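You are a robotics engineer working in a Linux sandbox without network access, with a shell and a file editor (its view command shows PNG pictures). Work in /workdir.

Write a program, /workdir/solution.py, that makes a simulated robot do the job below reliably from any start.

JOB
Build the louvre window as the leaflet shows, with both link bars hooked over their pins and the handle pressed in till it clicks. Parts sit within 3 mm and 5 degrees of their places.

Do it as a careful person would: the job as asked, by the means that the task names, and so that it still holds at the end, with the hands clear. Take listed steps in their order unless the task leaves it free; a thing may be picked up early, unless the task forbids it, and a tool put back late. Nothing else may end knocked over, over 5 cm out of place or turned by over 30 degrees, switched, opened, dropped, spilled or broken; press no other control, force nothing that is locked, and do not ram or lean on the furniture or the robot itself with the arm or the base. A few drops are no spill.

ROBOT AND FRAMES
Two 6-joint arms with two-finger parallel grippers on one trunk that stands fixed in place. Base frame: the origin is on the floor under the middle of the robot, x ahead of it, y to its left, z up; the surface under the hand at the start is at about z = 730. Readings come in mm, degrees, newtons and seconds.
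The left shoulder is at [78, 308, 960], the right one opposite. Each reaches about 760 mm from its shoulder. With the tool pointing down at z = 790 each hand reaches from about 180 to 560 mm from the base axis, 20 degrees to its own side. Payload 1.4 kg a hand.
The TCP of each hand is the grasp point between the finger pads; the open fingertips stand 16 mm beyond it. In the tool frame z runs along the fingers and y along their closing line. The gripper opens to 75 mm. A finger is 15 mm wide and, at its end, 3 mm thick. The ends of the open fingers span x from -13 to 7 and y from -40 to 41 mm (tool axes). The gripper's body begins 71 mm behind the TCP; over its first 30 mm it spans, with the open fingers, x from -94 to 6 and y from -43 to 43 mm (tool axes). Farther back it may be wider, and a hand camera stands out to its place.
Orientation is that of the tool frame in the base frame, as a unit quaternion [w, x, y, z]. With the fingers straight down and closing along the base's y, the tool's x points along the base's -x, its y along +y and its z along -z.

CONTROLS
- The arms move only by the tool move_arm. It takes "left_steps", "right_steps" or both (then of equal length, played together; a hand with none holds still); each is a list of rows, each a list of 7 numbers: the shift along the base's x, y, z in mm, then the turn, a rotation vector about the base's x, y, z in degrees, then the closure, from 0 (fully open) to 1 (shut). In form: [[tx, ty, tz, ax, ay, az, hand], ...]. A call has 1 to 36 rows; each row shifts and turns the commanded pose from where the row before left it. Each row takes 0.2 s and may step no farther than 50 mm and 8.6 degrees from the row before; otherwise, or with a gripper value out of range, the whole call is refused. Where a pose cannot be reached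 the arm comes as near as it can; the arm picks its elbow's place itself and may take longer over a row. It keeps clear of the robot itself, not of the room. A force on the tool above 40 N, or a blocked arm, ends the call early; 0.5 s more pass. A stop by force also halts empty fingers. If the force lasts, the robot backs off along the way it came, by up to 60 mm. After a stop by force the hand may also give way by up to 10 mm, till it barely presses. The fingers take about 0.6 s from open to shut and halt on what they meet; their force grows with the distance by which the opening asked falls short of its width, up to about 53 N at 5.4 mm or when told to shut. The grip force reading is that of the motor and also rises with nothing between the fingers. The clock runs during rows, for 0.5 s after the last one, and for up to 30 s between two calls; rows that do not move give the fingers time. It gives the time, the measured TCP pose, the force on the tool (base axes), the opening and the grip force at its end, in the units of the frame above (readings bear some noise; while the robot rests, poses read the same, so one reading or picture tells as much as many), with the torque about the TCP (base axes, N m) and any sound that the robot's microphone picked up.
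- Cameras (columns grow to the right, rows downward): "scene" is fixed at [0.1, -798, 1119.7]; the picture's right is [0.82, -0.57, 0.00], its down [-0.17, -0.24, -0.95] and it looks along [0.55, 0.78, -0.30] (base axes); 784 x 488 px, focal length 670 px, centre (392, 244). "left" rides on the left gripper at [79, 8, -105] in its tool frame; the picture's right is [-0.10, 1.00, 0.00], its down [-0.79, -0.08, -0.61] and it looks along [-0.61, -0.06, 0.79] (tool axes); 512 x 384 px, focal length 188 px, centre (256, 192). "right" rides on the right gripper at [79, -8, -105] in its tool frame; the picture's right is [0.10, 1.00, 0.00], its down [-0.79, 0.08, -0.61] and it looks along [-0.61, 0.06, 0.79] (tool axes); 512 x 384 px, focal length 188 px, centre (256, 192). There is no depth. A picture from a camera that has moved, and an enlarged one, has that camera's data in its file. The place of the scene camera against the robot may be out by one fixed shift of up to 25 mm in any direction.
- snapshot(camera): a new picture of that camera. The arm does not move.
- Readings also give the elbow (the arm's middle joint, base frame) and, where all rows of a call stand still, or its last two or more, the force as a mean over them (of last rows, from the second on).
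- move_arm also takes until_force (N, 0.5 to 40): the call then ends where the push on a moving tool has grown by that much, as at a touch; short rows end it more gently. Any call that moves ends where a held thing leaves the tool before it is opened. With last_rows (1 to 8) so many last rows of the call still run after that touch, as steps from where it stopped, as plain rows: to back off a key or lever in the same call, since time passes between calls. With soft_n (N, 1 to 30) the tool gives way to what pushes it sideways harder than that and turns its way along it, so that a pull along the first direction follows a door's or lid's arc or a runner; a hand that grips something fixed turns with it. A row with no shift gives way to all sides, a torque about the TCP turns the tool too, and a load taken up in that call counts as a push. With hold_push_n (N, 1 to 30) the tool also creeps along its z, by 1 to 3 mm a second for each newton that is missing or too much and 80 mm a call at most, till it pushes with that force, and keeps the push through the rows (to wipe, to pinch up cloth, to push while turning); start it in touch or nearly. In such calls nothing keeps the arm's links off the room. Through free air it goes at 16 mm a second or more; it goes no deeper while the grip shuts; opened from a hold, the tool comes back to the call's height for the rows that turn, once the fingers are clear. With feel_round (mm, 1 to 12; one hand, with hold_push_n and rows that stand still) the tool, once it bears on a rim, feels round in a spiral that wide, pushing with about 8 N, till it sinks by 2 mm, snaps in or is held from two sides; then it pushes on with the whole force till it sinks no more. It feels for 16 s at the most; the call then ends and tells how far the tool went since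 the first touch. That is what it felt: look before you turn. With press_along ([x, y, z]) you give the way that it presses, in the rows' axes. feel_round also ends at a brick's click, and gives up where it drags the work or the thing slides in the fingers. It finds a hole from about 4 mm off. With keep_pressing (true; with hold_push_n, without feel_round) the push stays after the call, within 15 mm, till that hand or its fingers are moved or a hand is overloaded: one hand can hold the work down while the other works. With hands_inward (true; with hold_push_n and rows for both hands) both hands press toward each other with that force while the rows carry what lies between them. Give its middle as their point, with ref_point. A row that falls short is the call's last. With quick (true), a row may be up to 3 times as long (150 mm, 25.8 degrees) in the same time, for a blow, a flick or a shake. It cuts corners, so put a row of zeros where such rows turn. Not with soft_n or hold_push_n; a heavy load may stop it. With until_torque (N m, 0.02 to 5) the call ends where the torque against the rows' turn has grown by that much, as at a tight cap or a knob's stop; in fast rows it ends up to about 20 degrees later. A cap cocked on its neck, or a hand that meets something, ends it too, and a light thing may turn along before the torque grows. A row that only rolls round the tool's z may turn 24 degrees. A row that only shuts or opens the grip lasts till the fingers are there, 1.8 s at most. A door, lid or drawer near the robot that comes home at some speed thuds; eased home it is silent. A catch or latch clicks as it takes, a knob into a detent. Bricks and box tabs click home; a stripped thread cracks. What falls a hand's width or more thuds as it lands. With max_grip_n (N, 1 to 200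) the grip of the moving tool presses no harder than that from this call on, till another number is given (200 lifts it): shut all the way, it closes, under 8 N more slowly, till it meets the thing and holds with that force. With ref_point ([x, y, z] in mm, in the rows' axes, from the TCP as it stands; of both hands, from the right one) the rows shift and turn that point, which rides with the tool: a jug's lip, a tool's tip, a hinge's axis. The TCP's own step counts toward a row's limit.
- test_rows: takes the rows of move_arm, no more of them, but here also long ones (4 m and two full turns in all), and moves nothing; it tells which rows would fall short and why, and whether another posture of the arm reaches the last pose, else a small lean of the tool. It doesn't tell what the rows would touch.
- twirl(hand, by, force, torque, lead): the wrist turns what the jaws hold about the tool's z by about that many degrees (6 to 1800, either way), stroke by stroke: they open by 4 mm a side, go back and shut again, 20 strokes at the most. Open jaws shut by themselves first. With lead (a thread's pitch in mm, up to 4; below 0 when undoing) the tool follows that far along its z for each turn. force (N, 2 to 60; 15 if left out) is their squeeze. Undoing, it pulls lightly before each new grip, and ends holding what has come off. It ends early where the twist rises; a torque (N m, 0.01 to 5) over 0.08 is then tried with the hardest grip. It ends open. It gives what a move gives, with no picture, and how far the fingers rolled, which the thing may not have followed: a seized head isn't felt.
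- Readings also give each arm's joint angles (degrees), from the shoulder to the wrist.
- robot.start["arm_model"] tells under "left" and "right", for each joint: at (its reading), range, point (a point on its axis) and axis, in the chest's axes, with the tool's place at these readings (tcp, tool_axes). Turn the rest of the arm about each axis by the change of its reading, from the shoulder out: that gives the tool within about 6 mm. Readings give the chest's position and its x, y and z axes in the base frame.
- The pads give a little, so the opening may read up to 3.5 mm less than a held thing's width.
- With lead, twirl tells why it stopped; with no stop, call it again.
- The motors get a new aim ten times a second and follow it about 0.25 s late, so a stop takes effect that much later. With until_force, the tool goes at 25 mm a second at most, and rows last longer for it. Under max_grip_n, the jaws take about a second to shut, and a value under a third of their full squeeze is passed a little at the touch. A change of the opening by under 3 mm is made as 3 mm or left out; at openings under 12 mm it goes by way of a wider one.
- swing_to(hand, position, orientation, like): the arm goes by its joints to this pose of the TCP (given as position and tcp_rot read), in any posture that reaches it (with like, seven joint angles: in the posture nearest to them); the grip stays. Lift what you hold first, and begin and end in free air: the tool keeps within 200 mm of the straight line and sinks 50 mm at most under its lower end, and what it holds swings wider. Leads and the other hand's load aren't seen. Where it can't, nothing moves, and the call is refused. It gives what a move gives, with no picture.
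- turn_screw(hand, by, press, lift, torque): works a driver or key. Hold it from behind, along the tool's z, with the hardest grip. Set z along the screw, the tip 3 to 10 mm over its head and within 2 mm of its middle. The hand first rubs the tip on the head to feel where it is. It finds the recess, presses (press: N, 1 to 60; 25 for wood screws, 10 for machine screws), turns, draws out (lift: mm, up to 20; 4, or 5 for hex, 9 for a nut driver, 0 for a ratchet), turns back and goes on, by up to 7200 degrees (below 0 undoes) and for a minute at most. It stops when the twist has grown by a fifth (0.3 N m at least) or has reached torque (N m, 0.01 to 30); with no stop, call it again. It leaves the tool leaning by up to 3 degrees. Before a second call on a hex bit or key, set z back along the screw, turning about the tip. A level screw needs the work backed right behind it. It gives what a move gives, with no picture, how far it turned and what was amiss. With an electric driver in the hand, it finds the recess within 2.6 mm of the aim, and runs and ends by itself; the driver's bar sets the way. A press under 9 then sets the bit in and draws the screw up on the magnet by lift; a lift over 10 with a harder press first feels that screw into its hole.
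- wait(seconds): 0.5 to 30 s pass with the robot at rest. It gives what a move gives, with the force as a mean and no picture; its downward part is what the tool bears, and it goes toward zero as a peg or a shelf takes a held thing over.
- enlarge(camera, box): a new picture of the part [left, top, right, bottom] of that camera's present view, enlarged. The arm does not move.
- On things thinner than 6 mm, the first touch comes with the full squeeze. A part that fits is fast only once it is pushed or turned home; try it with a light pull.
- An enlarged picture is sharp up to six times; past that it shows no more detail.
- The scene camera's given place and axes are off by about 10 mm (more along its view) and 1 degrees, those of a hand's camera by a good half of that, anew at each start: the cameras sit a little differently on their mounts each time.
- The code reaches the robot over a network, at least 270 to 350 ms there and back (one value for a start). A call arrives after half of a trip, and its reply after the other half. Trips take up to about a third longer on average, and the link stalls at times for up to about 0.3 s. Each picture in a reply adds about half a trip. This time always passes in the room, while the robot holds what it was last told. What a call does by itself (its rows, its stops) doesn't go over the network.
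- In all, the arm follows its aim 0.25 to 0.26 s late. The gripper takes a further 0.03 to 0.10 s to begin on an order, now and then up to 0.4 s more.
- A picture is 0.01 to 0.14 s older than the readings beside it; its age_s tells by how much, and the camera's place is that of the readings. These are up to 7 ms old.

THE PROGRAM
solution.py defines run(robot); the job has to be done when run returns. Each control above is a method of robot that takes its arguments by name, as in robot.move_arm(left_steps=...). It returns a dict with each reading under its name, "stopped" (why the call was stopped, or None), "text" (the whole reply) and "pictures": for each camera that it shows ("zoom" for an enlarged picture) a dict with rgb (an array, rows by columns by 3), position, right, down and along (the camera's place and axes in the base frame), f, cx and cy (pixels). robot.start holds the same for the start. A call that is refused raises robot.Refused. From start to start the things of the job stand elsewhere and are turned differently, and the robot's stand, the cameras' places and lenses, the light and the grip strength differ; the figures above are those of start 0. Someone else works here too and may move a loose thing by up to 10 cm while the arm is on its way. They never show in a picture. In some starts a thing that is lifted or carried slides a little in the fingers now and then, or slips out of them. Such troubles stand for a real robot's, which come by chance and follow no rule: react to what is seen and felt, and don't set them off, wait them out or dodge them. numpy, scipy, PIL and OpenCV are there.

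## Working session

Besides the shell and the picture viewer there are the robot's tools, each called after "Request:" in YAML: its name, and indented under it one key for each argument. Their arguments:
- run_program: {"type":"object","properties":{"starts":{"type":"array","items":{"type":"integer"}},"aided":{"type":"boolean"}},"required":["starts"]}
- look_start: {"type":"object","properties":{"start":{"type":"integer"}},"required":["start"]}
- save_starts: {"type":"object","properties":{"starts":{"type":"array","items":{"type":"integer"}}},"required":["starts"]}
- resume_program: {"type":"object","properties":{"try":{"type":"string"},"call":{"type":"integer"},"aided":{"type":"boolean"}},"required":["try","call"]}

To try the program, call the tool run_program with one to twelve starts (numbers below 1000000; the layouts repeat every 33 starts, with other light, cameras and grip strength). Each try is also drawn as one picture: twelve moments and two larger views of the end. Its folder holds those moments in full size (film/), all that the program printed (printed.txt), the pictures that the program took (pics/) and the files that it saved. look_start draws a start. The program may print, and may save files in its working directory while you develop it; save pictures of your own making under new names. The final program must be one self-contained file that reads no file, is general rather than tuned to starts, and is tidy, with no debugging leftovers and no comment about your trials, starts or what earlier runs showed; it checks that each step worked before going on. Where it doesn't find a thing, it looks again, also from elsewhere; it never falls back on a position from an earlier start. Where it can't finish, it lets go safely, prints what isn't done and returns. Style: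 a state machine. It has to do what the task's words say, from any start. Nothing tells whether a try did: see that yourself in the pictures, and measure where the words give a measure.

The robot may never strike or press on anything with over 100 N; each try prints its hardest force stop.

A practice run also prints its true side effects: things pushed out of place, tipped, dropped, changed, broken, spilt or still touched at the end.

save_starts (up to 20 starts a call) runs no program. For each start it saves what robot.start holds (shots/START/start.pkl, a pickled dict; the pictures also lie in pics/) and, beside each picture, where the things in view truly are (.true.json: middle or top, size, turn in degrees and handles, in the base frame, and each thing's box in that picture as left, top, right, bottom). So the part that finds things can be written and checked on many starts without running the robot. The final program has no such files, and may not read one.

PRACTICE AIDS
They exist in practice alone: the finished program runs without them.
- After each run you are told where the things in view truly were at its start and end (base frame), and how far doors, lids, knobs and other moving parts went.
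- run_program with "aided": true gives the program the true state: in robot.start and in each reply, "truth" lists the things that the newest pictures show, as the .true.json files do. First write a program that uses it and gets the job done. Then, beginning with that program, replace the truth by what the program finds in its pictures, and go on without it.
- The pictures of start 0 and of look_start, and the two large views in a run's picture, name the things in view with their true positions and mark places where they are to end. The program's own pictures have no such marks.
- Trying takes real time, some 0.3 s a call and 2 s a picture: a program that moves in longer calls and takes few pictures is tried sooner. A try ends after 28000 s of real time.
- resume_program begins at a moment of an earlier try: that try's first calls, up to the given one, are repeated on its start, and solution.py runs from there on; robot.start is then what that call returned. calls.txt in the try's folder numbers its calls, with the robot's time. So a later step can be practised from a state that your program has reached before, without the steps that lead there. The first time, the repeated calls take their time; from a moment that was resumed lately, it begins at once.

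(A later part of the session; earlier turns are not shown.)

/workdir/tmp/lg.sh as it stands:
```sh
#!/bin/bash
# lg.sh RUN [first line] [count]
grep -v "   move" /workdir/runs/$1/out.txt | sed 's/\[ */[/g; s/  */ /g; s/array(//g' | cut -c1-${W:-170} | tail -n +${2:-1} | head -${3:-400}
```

Request:
run_program:
  starts: [56,53,48,49]
  aided: true

```text
start 56: the program ran to its end; ended at 1552 s after 656 calls; force stops 0; side effects: none; picture: runs/026_start56/film.png
truly, at the start (base frame, mm): louvre frame middle [407.0, 51.0, 761.0], turned -94.0 degrees; glass slat middle [462.0, 350.0, 786.0], turned 0.0 degrees; glass slat middle [462.0, 295.0, 786.0], turned 0.0 degrees; glass slat middle [462.0, 240.0, 786.0], turned 0.0 degrees; slat clip middle [287.0, -171.0, 738.0], turned -10.0 degrees; slat clip middle [579.0, -168.0, 743.0], turned -132.0 degrees; slat clip middle [294.0, -380.0, 738.0], turned 124.0 degrees; slat clip middle [587.0, -396.0, 738.0], turned 116.0 degrees; slat clip middle [290.0, -248.0, 738.0], turned -86.0 degrees; slat clip middle [462.0, -198.0, 744.0], turned -1.0 degrees; link bar middle [462.0, -297.0, 748.0], turned -90.0 degrees; link bar middle [462.0, -337.0, 748.0], turned -90.0 degrees; louvre handle middle [554.0, -207.0, 776.0], turned 90.0 degrees; blue mailer left front ear middle [274.0, -563.0, 731.0], turned to -0.0 degrees (shut 90.0, open 0.0); blue mailer left inner wall middle [357.0, -495.0, 731.0], turned to 0.0 degrees (shut 90.0, open 0.0); blue mailer left wall top middle [357.0, -526.0, 731.0], turned to 0.0 degrees (shut 90.0, open 0.0)
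truly, at the end (base frame, mm): louvre frame middle [405.0, 51.0, 761.0], turned -94.0 degrees; glass slat middle [317.0, 56.0, 789.0], turned -94.0 degrees; glass slat middle [405.0, 52.0, 789.0], turned -94.0 degrees; glass slat middle [492.0, 45.0, 789.0], turned -94.0 degrees; slat clip middle [310.0, -50.0, 780.0], turned -94.0 degrees; slat clip middle [486.0, -61.0, 780.0], turned -94.0 degrees; slat clip middle [323.0, 163.0, 780.0], turned 86.0 degrees; slat clip middle [398.0, -55.0, 780.0], turned -94.0 degrees; slat clip middle [411.0, 157.0, 780.0], turned 86.0 degrees; slat clip middle [499.0, 152.0, 780.0], turned 86.0 degrees; link bar middle [412.0, 166.0, 809.0], turned -94.0 degrees; link bar middle [397.0, -64.0, 809.0], turned -94.0 degrees; louvre handle middle [352.0, -85.0, 815.0], turned 136.0 degrees; blue mailer left inner wall middle [357.0, -495.0, 731.0], turned to 0.0 degrees (shut 90.0, open 0.0); blue mailer left wall top middle [357.0, -526.0, 731.0], turned to 0.0 degrees (shut 90.0, open 0.0); blue mailer left outer wall middle [357.0, -556.0, 731.0], turned to -0.0 degrees (shut 90.0, open 0.0)
truly, parts that move: blue mailer left front ear turns from 90 (shut) to 0 (open) degrees: -0 at the start, -0 to -0 on the way, -0 at the end; blue mailer left inner wall turns from 90 (shut) to 0 (open) degrees: 0 at the start, 0 to 0 on the way, 0 at the end; blue mailer left wall top turns from 90 (shut) to 0 (open) degrees: 0 at the start, 0 to 0 on the way, 0 at the end; blue mailer left outer wall turns from 90 (shut) to 0 (open) degrees: -0 at the start, -0 to -0 on the way, -0 at the end; blue mailer left back ear turns from 90 (shut) to 0 (open) degrees: 0 at the start, 0 to 0 on the way, 0 at the end; blue mailer left lid wing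 turns from 90 (shut) to 0 (open) degrees: 0 at the start, 0 to 0 on the way, 0 at the end

start 53: the program ran to its end; ended at 1267 s after 444 calls; force stops 0; side effects: none; picture: runs/026_start53/film.png
truly, at the start (base frame, mm): louvre frame middle [425.0, 123.0, 761.0], turned -88.0 degrees; glass slat middle [462.0, 450.0, 786.0], turned 0.0 degrees; glass slat middle [462.0, 395.0, 786.0], turned 0.0 degrees; glass slat middle [462.0, 340.0, 786.0], turned 0.0 degrees; slat clip middle [258.0, -130.0, 738.0], turned 3.0 degrees; slat clip middle [375.0, -298.0, 738.0], turned -87.0 degrees; slat clip middle [307.0, -208.0, 738.0], turned -3.0 degrees; slat clip middle [292.0, -102.0, 738.0], turned 5.0 degrees; slat clip middle [681.0, -138.0, 738.0], turned -158.0 degrees; slat clip middle [397.0, -109.0, 744.0], turned 91.0 degrees; link bar middle [462.0, -197.0, 748.0], turned -90.0 degrees; link bar middle [462.0, -237.0, 748.0], turned -90.0 degrees; louvre handle middle [554.0, -107.0, 776.0], turned 90.0 degrees; blue mailer left inner wall middle [357.0, -395.0, 731.0], turned to 0.0 degrees (shut 90.0, open 0.0); blue mailer left wall top middle [357.0, -426.0, 731.0], turned to 0.0 degrees (shut 90.0, open 0.0); blue mailer left outer wall middle [357.0, -456.0, 731.0], turned to -0.0 degrees (shut 90.0, open 0.0)
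truly, at the end (base frame, mm): louvre frame middle [395.0, 122.0, 761.0], turned -91.0 degrees; glass slat middle [462.0, 450.0, 786.0], turned 0.0 degrees; glass slat middle [462.0, 395.0, 786.0], turned 0.0 degrees; glass slat middle [462.0, 340.0, 786.0], turned 0.0 degrees; slat clip middle [395.0, 14.0, 780.0], turned -91.0 degrees; slat clip middle [396.0, 228.0, 780.0], turned 89.0 degrees; slat clip middle [482.0, 14.0, 780.0], turned -91.0 degrees; slat clip middle [309.0, 229.0, 780.0], turned 89.0 degrees; slat clip middle [681.0, -138.0, 738.0], turned -158.0 degrees; slat clip middle [397.0, -109.0, 744.0], turned 91.0 degrees; link bar middle [462.0, -197.0, 748.0], turned -90.0 degrees; link bar middle [462.0, -237.0, 748.0], turned -90.0 degrees; louvre handle middle [554.0, -107.0, 776.0], turned 90.0 degrees; blue mailer left inner wall middle [357.0, -395.0, 731.0], turned to 0.0 degrees (shut 90.0, open 0.0); blue mailer left wall top middle [357.0, -426.0, 731.0], turned to 0.0 degrees (shut 90.0, open 0.0); blue mailer left front ear middle [274.0, -463.0, 731.0], turned to -0.0 degrees (shut 90.0, open 0.0)
truly, parts that move: blue mailer left inner wall turns from 90 (shut) to 0 (open) degrees: 0 at the start, 0 to 0 on the way, 0 at the end; blue mailer left wall top turns from 90 (shut) to 0 (open) degrees: 0 at the start, 0 to 0 on the way, 0 at the end; blue mailer left outer wall turns from 90 (shut) to 0 (open) degrees: -0 at the start, -0 to -0 on the way, -0 at the end; blue mailer left front ear turns from 90 (shut) to 0 (open) degrees: -0 at the start, -0 to -0 on the way, -0 at the end; blue mailer front wall turns from 90 (shut) to 0 (open) degrees: 0 at the start, 0 to 0 on the way, 0 at the end; blue mailer left back ear turns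 from 90 (shut) to 0 (open) degrees: 0 at the start, 0 to 0 on the way, 0 at the end; blue mailer left lid wing turns from 90 (shut) to 0 (open) degrees: 0 at the start, 0 to 0 on the way, 0 at the end

start 48: the program ran to its end; ended at 1383 s after 553 calls; force stops 0; side effects: none; picture: runs/026_start48/film.png
truly, at the start (base frame, mm): louvre frame middle [379.0, 97.0, 761.0], turned -89.0 degrees; glass slat middle [412.0, 400.0, 786.0], turned 0.0 degrees; glass slat middle [412.0, 345.0, 786.0], turned 0.0 degrees; glass slat middle [412.0, 290.0, 786.0], turned 0.0 degrees; slat clip middle [461.0, -123.0, 781.0], turned -116.0 degrees; slat clip middle [455.0, -375.0, 738.0], turned 95.0 degrees; slat clip middle [224.0, -129.0, 738.0], turned 97.0 degrees; slat clip middle [545.0, -123.0, 738.0], turned -152.0 degrees; slat clip middle [506.0, -197.0, 744.0], turned -77.0 degrees; slat clip middle [401.0, -151.0, 781.0], turned 123.0 degrees; link bar middle [412.0, -247.0, 748.0], turned -90.0 degrees; link bar middle [412.0, -287.0, 748.0], turned -90.0 degrees; louvre handle middle [504.0, -157.0, 776.0], turned 90.0 degrees; louvre leaflet middle [662.0, 141.0, 863.0], turned -94.0 degrees; blue mailer left inner wall middle [307.0, -445.0, 731.0], turned to 0.0 degrees (shut 90.0, open 0.0); blue mailer left wall top middle [307.0, -476.0, 731.0], turned to 0.0 degrees (shut 90.0, open 0.0)
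truly, at the end (base frame, mm): louvre frame middle [379.0, 97.0, 761.0], turned -89.0 degrees; glass slat middle [291.0, 95.0, 789.0], turned -88.0 degrees; glass slat middle [378.0, 97.0, 789.0], turned -89.0 degrees; glass slat middle [467.0, 100.0, 789.0], turned -89.0 degrees; slat clip middle [288.0, 201.0, 780.0], turned 91.0 degrees; slat clip middle [376.0, 203.0, 780.0], turned 91.0 degrees; slat clip middle [469.0, -8.0, 780.0], turned -89.0 degrees; slat clip middle [381.0, -10.0, 780.0], turned -89.0 degrees; slat clip middle [293.0, -12.0, 780.0], turned -89.0 degrees; link bar middle [382.0, -19.0, 809.0], turned -89.0 degrees; link bar middle [377.0, 212.0, 809.0], turned -88.0 degrees; louvre handle middle [338.0, -43.0, 815.0], turned 141.0 degrees; blue mailer left inner wall middle [307.0, -445.0, 731.0], turned to 0.0 degrees (shut 90.0, open 0.0); blue mailer left wall top middle [307.0, -476.0, 731.0], turned to 0.0 degrees (shut 90.0, open 0.0); blue mailer left outer wall middle [307.0, -506.0, 731.0], turned to -0.0 degrees (shut 90.0, open 0.0); blue mailer left front ear middle [225.0, -513.0, 731.0], turned to -0.0 degrees (shut 90.0, open 0.0)
truly, parts that move: blue mailer left inner wall turns from 90 (shut) to 0 (open) degrees: 0 at the start, 0 to 0 on the way, 0 at the end; blue mailer left wall top turns from 90 (shut) to 0 (open) degrees: 0 at the start, 0 to 0 on the way, 0 at the end; blue mailer left outer wall turns from 90 (shut) to 0 (open) degrees: -0 at the start, -0 to -0 on the way, -0 at the end; blue mailer left front ear turns from 90 (shut) to 0 (open) degrees: -0 at the start, -0 to -0 on the way, -0 at the end; blue mailer left back ear turns from 90 (shut) to 0 (open) degrees: 0 at the start, 0 to 0 on the way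, 0 at the end; blue mailer left lid wing turns from 90 (shut) to 0 (open) degrees: 0 at the start, 0 to 0 on the way, 0 at the end

start 49: the program ran to its end; ended at 649 s after 246 calls; force stops 0; side effects: lv clip3 is still touched; picture: runs/026_start49/film.png
truly, at the start (base frame, mm): louvre frame middle [447.0, 109.0, 761.0], turned 179.0 degrees; glass slat middle [462.0, 400.0, 786.0], turned 0.0 degrees; glass slat middle [462.0, 345.0, 786.0], turned 0.0 degrees; glass slat middle [462.0, 290.0, 786.0], turned 0.0 degrees; slat clip middle [297.0, -133.0, 738.0], turned -99.0 degrees; slat clip middle [445.0, -401.0, 738.0], turned -2.0 degrees; slat clip middle [331.0, -219.0, 740.0], turned 165.0 degrees; slat clip middle [551.0, -90.0, 740.0], turned -74.0 degrees; slat clip middle [544.0, -358.0, 738.0], turned 102.0 degrees; slat clip middle [304.0, -86.0, 738.0], turned 86.0 degrees; link bar middle [462.0, -247.0, 748.0], turned -90.0 degrees; link bar middle [462.0, -287.0, 748.0], turned -90.0 degrees; louvre handle middle [554.0, -157.0, 776.0], turned 90.0 degrees; green plug middle [280.0, 729.0, 738.0], turned 0.0 degrees; blue mailer left inner wall middle [357.0, -445.0, 731.0], turned to 0.0 degrees (shut 90.0, open 0.0); blue mailer left wall top middle [357.0, -476.0, 731.0], turned to 0.0 degrees (shut 90.0, open 0.0)
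truly, at the end (base frame, mm): louvre frame middle [447.0, 107.0, 761.0], turned 179.0 degrees; glass slat middle [462.0, 400.0, 786.0], turned 0.0 degrees; glass slat middle [462.0, 345.0, 786.0], turned 0.0 degrees; glass slat middle [462.0, 290.0, 786.0], turned 0.0 degrees; slat clip middle [297.0, -133.0, 738.0], turned -99.0 degrees; slat clip middle [445.0, -401.0, 738.0], turned -2.0 degrees; slat clip middle [331.0, -219.0, 740.0], turned 165.0 degrees; slat clip middle [478.0, 147.0, 772.0], turned -69.0 degrees; slat clip middle [278.0, 325.0, 746.0], turned 76.0 degrees; slat clip middle [304.0, -86.0, 738.0], turned 86.0 degrees; link bar middle [462.0, -247.0, 748.0], turned -90.0 degrees; link bar middle [462.0, -287.0, 748.0], turned -90.0 degrees; louvre handle middle [554.0, -157.0, 776.0], turned 90.0 degrees; louvre leaflet middle [721.0, 113.0, 863.0], turned -90.0 degrees; blue mailer left inner wall middle [357.0, -445.0, 731.0], turned to 0.0 degrees (shut 90.0, open 0.0); blue mailer left wall top middle [357.0, -476.0, 731.0], turned to 0.0 degrees (shut 90.0, open 0.0)
truly, parts that move: blue mailer left inner wall turns from 90 (shut) to 0 (open) degrees: 0 at the start, 0 to 0 on the way, 0 at the end; blue mailer left wall top turns from 90 (shut) to 0 (open) degrees: 0 at the start, 0 to 0 on the way, 0 at the end; blue mailer left outer wall turns from 90 (shut) to 0 (open) degrees: -0 at the start, -0 to -0 on the way, -0 at the end; blue mailer left front ear turns from 90 (shut) to 0 (open) degrees: -0 at the start, -0 to -0 on the way, -0 at the end; blue mailer left lid wing turns from 90 (shut) to 0 (open) degrees: 0 at the start, 0 to 0 on the way, 0 at the end; blue mailer left back ear turns from 90 (shut) to 0 (open) degrees: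 0 at the start, 0 to 0 on the way, 0 at the end
```

```bash
cd /workdir && W=200 tmp/lg.sh 026_start49 | grep -v "STATE\|sight\|match" | head -150
```

```text
[16] frame 0.7185148901369173 1936.9802721005658 [np.float32(1.8396726), np.float32(0.2854874)] [468.8 104.6 730. ]
[78] fingers left (np.float64(0.9060886997259416), np.float64(76.40388686534213)) [-0.4 -0.5 1.4 -0.4 -0.4 0.3]
[80] fingers right (np.float64(0.8748332066770723), np.float64(73.59231261825074)) [0.5 0.3 -0.1 -0.1 -0.1 0.3]
[136] standing pale [([633.8, 115. , 730. , 0. , 0. , -0.4]), 0.95), ([648.8, -627.4, 730. , -0. , -0. , 0.3]), 0.89)]
[152] standing green [([460.1, 347.9, 735.7, 0.7, 0.8, 0.5]), 0.82), ([459.2, 402.6, 735.8, 0.1, 0.1, 0.5]), 0.72), ([458.9, 292.6, 735.2, 0.5, 0.9, 0.1]), 0.59)]
[159] standing orange [([461.6, -158.6, 730. , -0. , -0. , 0.1]), 0.71)]
[169] handle [-0.2 0.8 0.5 1. 0.2 0.1] 0.8338404652014921
[178] standing gleaming [([461.1, -248.8, 737. , -1.6, 0.7, -0.1]), 0.49), ([461.1, -287.9, 736.5, 0.1, 0.4, -0.4]), 0.4)]
[224] stray [303.8 -87.6 737. ] 0.96 0.70 1460 [0.1 1. -0. ]
[224] stray [544.7 -358.4 738. ] 0.89 0.66 1939 [0.1 1. -0. ]
[224] stray [551.1 -90.9 739.4] 0.88 0.66 1094 [0.3 1. 0. ]
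[224] stray [297.5 -133.3 737.2] 0.96 0.76 1141 [0.1 1. -0. ]
[224] stray [179.3 -114. 767.4] 0.72 0.28 264 [-0.2 -0.7 -0.7]
[224] stray [331.6 -219.2 739. ] 0.47 0.72 1452 [-0. 1. 0.1]
[224] FIT 1 strays
[242] picks [('left', [298., -133., 737.]), 247, 0), ('left', [332., -219., 739.]), 309, 0), ('left', [304., -88., 737.]), 296, 0), ('left', [551., -91., 739.]), 191, 14), ('right', [298., -133., 737.
[284] FIT 2 part [79. 51. 39. 40.] 0.79 222 [-1.6 -1.4 1.1 -0. -0.5 -0.2] | err [-0.9 -1.8 1.1]
[299] closed right short 1.9 width 31.8 32.5 [1.4 -0.2 2.3 -0.2 -0.5 -0.1]
[303] routing right inf
[325] FIT 3 part [80.] 0.80 297 [-2.1 3.5 -0.9 0.1 1.2 1.5] | err [-1.7 0.7 -0.1]
[339] closed left short -0.9 width 11.2 12.0 [-0.8 -1.2 -0.3 0. 0.1 -0.2]
[348] routing left 51.47523531103472
[374] FIT 4 frame left 0.74 641 [-3.4 2.6 1.2 0. 0.1 -0.3] 
[378] FIT 5 frame right 0.70 498 [-1. -2.2 9.5 -0.3 0.4 0. ] 
[379] FIT 6 part [75.] 0.75 638 [2.5 0. -2.5 0.2 0.1 0.5] | in frame [-100.7 88.8 103.5] true [-101.6 90.2 102. ] tilt 1 yaw -180.0
[402] FIT 7 frame left 0.82 670 [-3.9 2. 6.6 0.1 1.1 -0.2] 
[406] FIT 8 frame right 0.75 435 [4.1 -5.2 10.1 -0.5 0.8 0.3] 
[407] FIT 9 part [67.] 0.67 554 [5.9 -0.3 -3.9 -0.1 -0.8 0.4] | in frame [-106.7 86.4 81.2] true [-106.6 90.2 79. ] tilt 0 yaw -180.0
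[407] change [0.1 1.3 -0.1] now [-0.3 1.7 31.1]
[421] peck 0 0 [0.2 0.2 27. ] [0.3 -1.7 9. ]
[438] peck 0 1.5 [-0. 0.9 27.5] [0.3 -1.3 8. ]
[462] peck 0 -1.5 [0.2 -2.6 27.1] [1.1 -3.6 7.9]
[474] peck 1.3 0 [0.5 -1.3 27.2] [-0.2 -1.9 7.7]
[501] peck -1.3 0 [0.1 -1.7 27. ] [-1.2 0.2 7.3]
[504] SETBACK the clip does not go in
[507] routing left 52.45504643538767
[516] FIT 10 frame left 0.83 704 [2.5 2.1 1.4 -0.2 0.4 0.2] 
[519] FIT 11 frame right 0.69 468 [4.7 -8.1 6. -0.7 -1.7 0.4] 
[520] FIT 12 part [68.] 0.68 615 [-3.3 0.1 -0.5 -0.3 -1.9 -0. ] | in frame [-103.4 87.9 110.9] true [-104.6 92.2 108. ] tilt 1 yaw -180.0
[536] FIT 13 frame left 0.78 598 [-1.4 -2.4 -0.8 0.1 -0.1 -0.3] 
[540] FIT 14 frame right 0.75 370 [2.7 -8. 2.3 -0.5 -1.9 0.3] 
[540] FIT 15 part [66.] 0.66 606 [2.2 -0.1 -1.7 0. 0.8 0.1] | in frame [-106.2 91.5 78.3] true [-106.7 95.2 79. ] tilt 1 yaw -180.0
[540] change [0.4 -3.1 -2.6] now [-1. -3.5 28.1]
[566] FIT 16 frame left 0.78 600 [0.6 0.1 -0.1 0.1 0. 0.2] 
[570] FIT 17 frame right 0.73 375 [4.7 -6.4 4.5 -0.6 -1.9 0.5] 
[571] FIT 18 part [66.] 0.66 611 [-0.4 -0. -0.6 0. -0. -0.1] | in frame [-105.7 87.3 80.4] true [-106.6 91.2 81. ] tilt 1 yaw -180.0
[571] change [0.1 0.9 -0.7] now [-1.2 0.8 30.3]
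[579] peck 0 0 [0.1 -0.1 24.2] [-0.6 -2. 7.9]
[594] peck 0 1.5 [0.1 0.1 24. ] [-0.5 -0.4 4.9]
[612] peck 0 -1.5 [0.3 -2.1 24.2] [0.5 -1.1 7.3]
[632] peck 1.3 0 [-0.5 4.3 13.5] [0.4 0.1 2.8]
[644] pressed 7.0 0 [-0.7 3.9 -0.6] [3.1 -2.4 0.4]
[654] pressed 14.0 0 [-1.3 2.9 -0.9] [4.3 -3.4 1.6]
[663] HEARD 113 stopped in row 10 (left hand): the arm was blocked; the commanded pose is now the measured one
[663] CUT stopped in row 10 (left hand): the arm was blocked; the commanded pose is now the measured one []
[663] SETBACK an arm was stopped on its way
[668] routing left 52.20510219347612
[678] FIT 19 frame left 0.85 693 [0.7 3. 0.7 -0.2 -0. -0. ] 
[682] FIT 20 frame right 0.68 534 [7.5 -5.5 0.5 -0.3 -1.8 0.3] 
[683] FIT 21 part [71.] 0.71 530 [-0.7 -0. 0.1 -0.1 0. 0.3] | in frame [-95.3 82.9 101.5] true [-96.5 87.3 101. ] tilt 2 yaw 179.0
[709] FIT 22 frame left 0.78 599 [-0.8 -3.6 -0.8 0.2 0.1 -0.1] 
[713] FIT 23 frame right 0.71 428 [7. -6.9 -1.2 -0.3 -1.6 0.3] 
[714] FIT 24 part [73.] 0.73 514 [0.5 -0. 0.1 0. -0.1 -0. ] | in frame [-106.6 92.4 82.1] true [-107.7 96.1 83. ] tilt 0 yaw 179.0
[714] change [-0.4 -3.5 -0.8] now [0. -4.5 32.2]
[740] FIT 25 frame left 0.78 605 [0.1 0.6 0.2 0.1 -0.2 0.1] 
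[744] FIT 26 frame right 0.68 427 [7. -5.1 2.9 -0.6 -1.9 0.4] 
[745] FIT 27 part [68.] 0.68 480 [-0.6 0.1 0.5 -0. -0.4 0. ] | in frame [-106. 86.7 83.6] true [-107.6 90.1 84. ] tilt 0 yaw 179.0
[745] change [0.1 1.2 1.2] now [-0.4 1.3 33.7]
[773] peck 0 0 [-0.2 -0.3 25.5] [1.2 -1.9 6.6]
[796] peck 0 1.5 [0.2 1.4 25.4] [-1.4 -0.5 6.1]
[809] peck 0 -1.5 [-0.1 -1. 25.5] [-0.2 -0.5 5.9]
[829] peck 1.3 0 [0. -0.1 25.4] [0.4 -1.3 6.6]
[856] peck -1.3 0 [0.2 -0.9 25.5] [0.6 -2.1 7.2]
[859] SETBACK the clip does not go in
[863] routing left 51.848753506296134
[870] no route right [20. 25.] 40 [[14. 31.8 131.8 -52.9 37.8 -98.7]
 [60.8 73.5 42.3 47.5 146.8 -97.1]]
[879] no route right [20.7 28. ] 45 [[14. 31.8 131.8 -52.9 37.8 -98.7]
 [60.8 73.5 42.3 47.5 146.8 -97.1]]
[934] no route left [30. 18.8] 47 [[-19.8 4.8 107.6 67.2 89.8 0.1]
 [33.1 50.1 60.6 38.7 107.1 26.7]]
[943] no route right [30. 28.] 69 [[-19.7 5.1 108.3 66.5 90. -0.2]
 [60.8 73.5 42.3 47.5 146.8 -97.1]]
[979] no route left [30. 18.8] 37 [[-19.8 5.3 107.7 67.1 90.1 0.1]
 [33.1 50.1 60.6 38.7 107.1 26.7]]
[987] no route right [30. 28.] 73 [[-19.8 5.1 108.1 66.9 90. -0.3]
 [60.8 73.5 42.3 47.5 146.8 -97.1]]
[1059] FIT 28 frame left 0.84 671 [-0.6 1.2 1.1 -0.3 0.1 -0.2] 
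[1063] FIT 29 frame right 0.88 632 [2.1 6.5 -0.4 -1. -0.3 0.1] 
[1064] FIT 30 part [77.] 0.77 565 [0.2 0. 1.1 0.1 1.9 0.1] | in frame [-99.2 87.5 108.3] true [-99.6 91.3 106. ] tilt 1 yaw 179.0
[1080] FIT 31 frame left 0.82 640 [-0.9 -0.6 -1.6 0.1 -0.1 0. ] 
[1084] FIT 32 frame right 0.88 572 [2.6 5.9 -1.1 -0.9 -0.3 0.3] 
[1085] FIT 33 part [73.] 0.73 502 [1. -0. 0.6 0. 0.4 0.2] | in frame [-105.6 88.9 80.1] true [-106.6 93.2 78. ] tilt 1 yaw 179.0
[1085] change [0.1 -0.3 -0.8] now [-1.4 -0.8 30. ]
[1094] peck 0 0 [-1.8 -0.7 26.1] [-6.7 1.8 7.3]
[1124] peck 0 1.5 [-1. 0.5 26.7] [-0.1 -1.3 9.2]
[1139] peck 0 -1.5 [-1.2 -2. 26.5] [-0.4 -0.6 8. ]
[1169] peck 1.3 0 [-1. 0.1 26.6] [-3.4 -0.5 8.5]
[1199] peck -1.3 0 [-1.2 -0.8 26.6] [-1.1 -1. 7.5]
[1203] SETBACK the clip does not go in
[1206] routing left 53.893621367737964
[1209] no route right [28.8 30. ] 56 [[60.7 73.3 43.9 46.2 146.9 -97.4]
 [3.5 44.8 59.2 53.5 40.1 -108.4]]
[1214] no route right [30. 30.] 59 [[60.7 73.3 43.9 46.2 146.9 -97.4]
 [3.5 44.8 59.2 53.5 40.1 -108.4]]
[1218] no route left [15.5 30. ] 45 [[33.4 47.8 67. 31.3 108.5 26.2]
 [-20. 5. 108. 67. 90. 0. ]]
[1222] no route right [28.8 30. ] 82 [[60.7 73.3 43.9 46.2 146.9 -97.4]
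 [-20. 5. 108. 67. 90. 0. ]]
[1222] SETBACK there is no free way for the arms
[1226] no route right [28.8 30. ] 67 [[60.7 73.3 43.9 46.2 146.9 -97.4]
 [-20. 5. 108. 67. 90. 0. ]]
[1226] goal blocked left [15.5 -52.1] 19.437896728515625
[1349] picks [('left', [298., -133., 737.]), 248, 0), ('left', [332., -219., 739.]), 321, 0), ('left', [304., -88., 737.]), 309, 0), ('left', [551., -91., 739.]), 195, 14), ('left', [270., 334., 753.]
[1380] FIT 34 part [73. 54. 39. 34.] 0.73 246 [-2.2 -0.3 4.4 -0.6 -1.2 -0.6] | err [-2.2 -1.2 3.8]
[1392] closed left short 1.4 width 29.9 30.5 [0.9 0.5 0.8 0.2 0.1 -0. ]
[1397] routing left 91.63024008030195
[1397] goal blocked right [30. -63.6] 30.0
[1421] FIT 35 frame left 0.75 367 [-7.3 0.3 0.6 -0.3 0.3 -0.3] 
[1425] FIT 36 frame right 0.79 631 [-1.7 -5.6 -8.1 -0.1 -1.4 0.6] 
[1427] FIT 37 part [40.] 0.40 275 [-0. 0.1 -0. -0.1 -0.1 -0.1] | in frame [-94.1 87.7 105.1] true [-112.6 89. 90. ] tilt 6 yaw -179.0
[1432] FIT 38 part [50. 32. 35. 33.] 0.50 378 [0. -2.7 -2.7 5.4 -0.5 0.9] | in frame [-94.1 90.4 102.5] true [-112.6 89. 90. ] tilt 6 yaw -179.0
[1474] FIT 39 frame left 0.79 331 [-1. 1.7 3.6 -0.5 0.1 -0.2] 
[1479] FIT 40 frame right 0.78 632 [-6.8 -3.9 6.1 0.1 -0.6 0.5] 
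[1480] FIT 41 part [61.] 0.61 434 [-0. 0.8 -0.1 0.5 -0.1 -0.3] | in frame [-106.3 92.3 104. ] true [-126.7 93.8 91. ] tilt 4 yaw 179.0
[1484] FIT 42 part [62. 57. 37. 47.] 0.62 439 [-0.1 0.7 0.5 0.5 0.3 -0.9] | in frame [-106.3 92.4 104.5] true [-126.7 93.8 91. ] tilt 4 yaw 179.0
[1484] change [-1.8 0.7 4.4] now [-0.3 -7. 54.7]
[1522] FIT 43 frame left 0.73 274 [-1. 0.8 1.1 -0.2 -0.4 0.2] 
[1526] FIT 44 frame right 0.50 382 [9.8 -6.3 -10.7 0.3 -0.8 0.7] 
[1527] FIT 45 part [66.] 0.66 171 [-0. 6.4 -3.2 3.3 0.1 0.2] | err [-2.3 2.8 0.2]
[1527] change [0.4 8.2 -2.2] now [2.8 -4.2 50.5]
[1554] FIT 46 frame left 0.19 75 [-7.8 1.1 -3.3 0.4 0.4 0.4] 
[1554] SETBACK the frame is not where it was
[1591] SETBACK there is no free way for the arms
[1621] SETBACK there is no free way for the arms
[1643] SETBACK there is no free way for the arms
[1667] SETBACK there is no free way for the arms
[1701] SETBACK there is no free way for the arms
Not done: a clip in the jamb without the bush
Not done: a clip in the jamb without the bush
Not done: a clip in the jamb without the bush
Not done: a clip in the jamb with the bush
Not done: a clip in the jamb with the bush
Not done: a clip in the jamb with the bush
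Not done: a slat
Not done: a slat
Not done: a slat
Not done: a link bar
Not done: a link bar
Not done: the handle
```

```bash
cd /workdir && cat tmp/sheet.py; ls runs/026_start49/fit | head -40; python tmp/sheet.py tmp/s1.png 2 runs/026_start49/fit/007_0.jpg runs/026_start49/fit/008_0.jpg runs/026_start49/fit/009_0.jpg runs/026_start49/fit/009_1.jpg
```

```text
import sys
from PIL import Image, ImageDraw
def sheet(paths,out,cols=2,w=None,labels=None):
    ims=[Image.open(p).convert('RGB') for p in paths]
    if w: ims=[i.resize((w,int(i.height*w/i.width)),Image.LANCZOS) for i in ims]
    W=max(i.width for i in ims);H=max(i.height for i in ims)
    rows=(len(ims)+cols-1)//cols
    S=Image.new('RGB',(W*cols,H*rows))
    for k,i in enumerate(ims):
        d=ImageDraw.Draw(i); d.text((4,4),labels[k] if labels else paths[k][-30:],fill=(255,255,0))
        S.paste(i,((k%cols)*W,(k//cols)*H))
    S.save(out)
if __name__=='__main__':
    sheet(sys.argv[3:],sys.argv[1],int(sys.argv[2]))
001_0.jpg
001_1.jpg
001_2.jpg
001_3.jpg
001_4.jpg
001_5.jpg
001_6.jpg
001_7.jpg
002.pkl
002_0.jpg
003.pkl
003_0.jpg
004.pkl
004_0.jpg
005.pkl
005_0.jpg
006.pkl
006_0.jpg
006_1.jpg
007.pkl
007_0.jpg
008.pkl
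008_0.jpg
009.pkl
009_0.jpg
009_1.jpg
010.pkl
010_0.jpg
011.pkl
011_0.jpg
012.pkl
012_0.jpg
012_1.jpg
013.pkl
013_0.jpg
014.pkl
014_0.jpg
015.pkl
015_0.jpg
015_1.jpg
```

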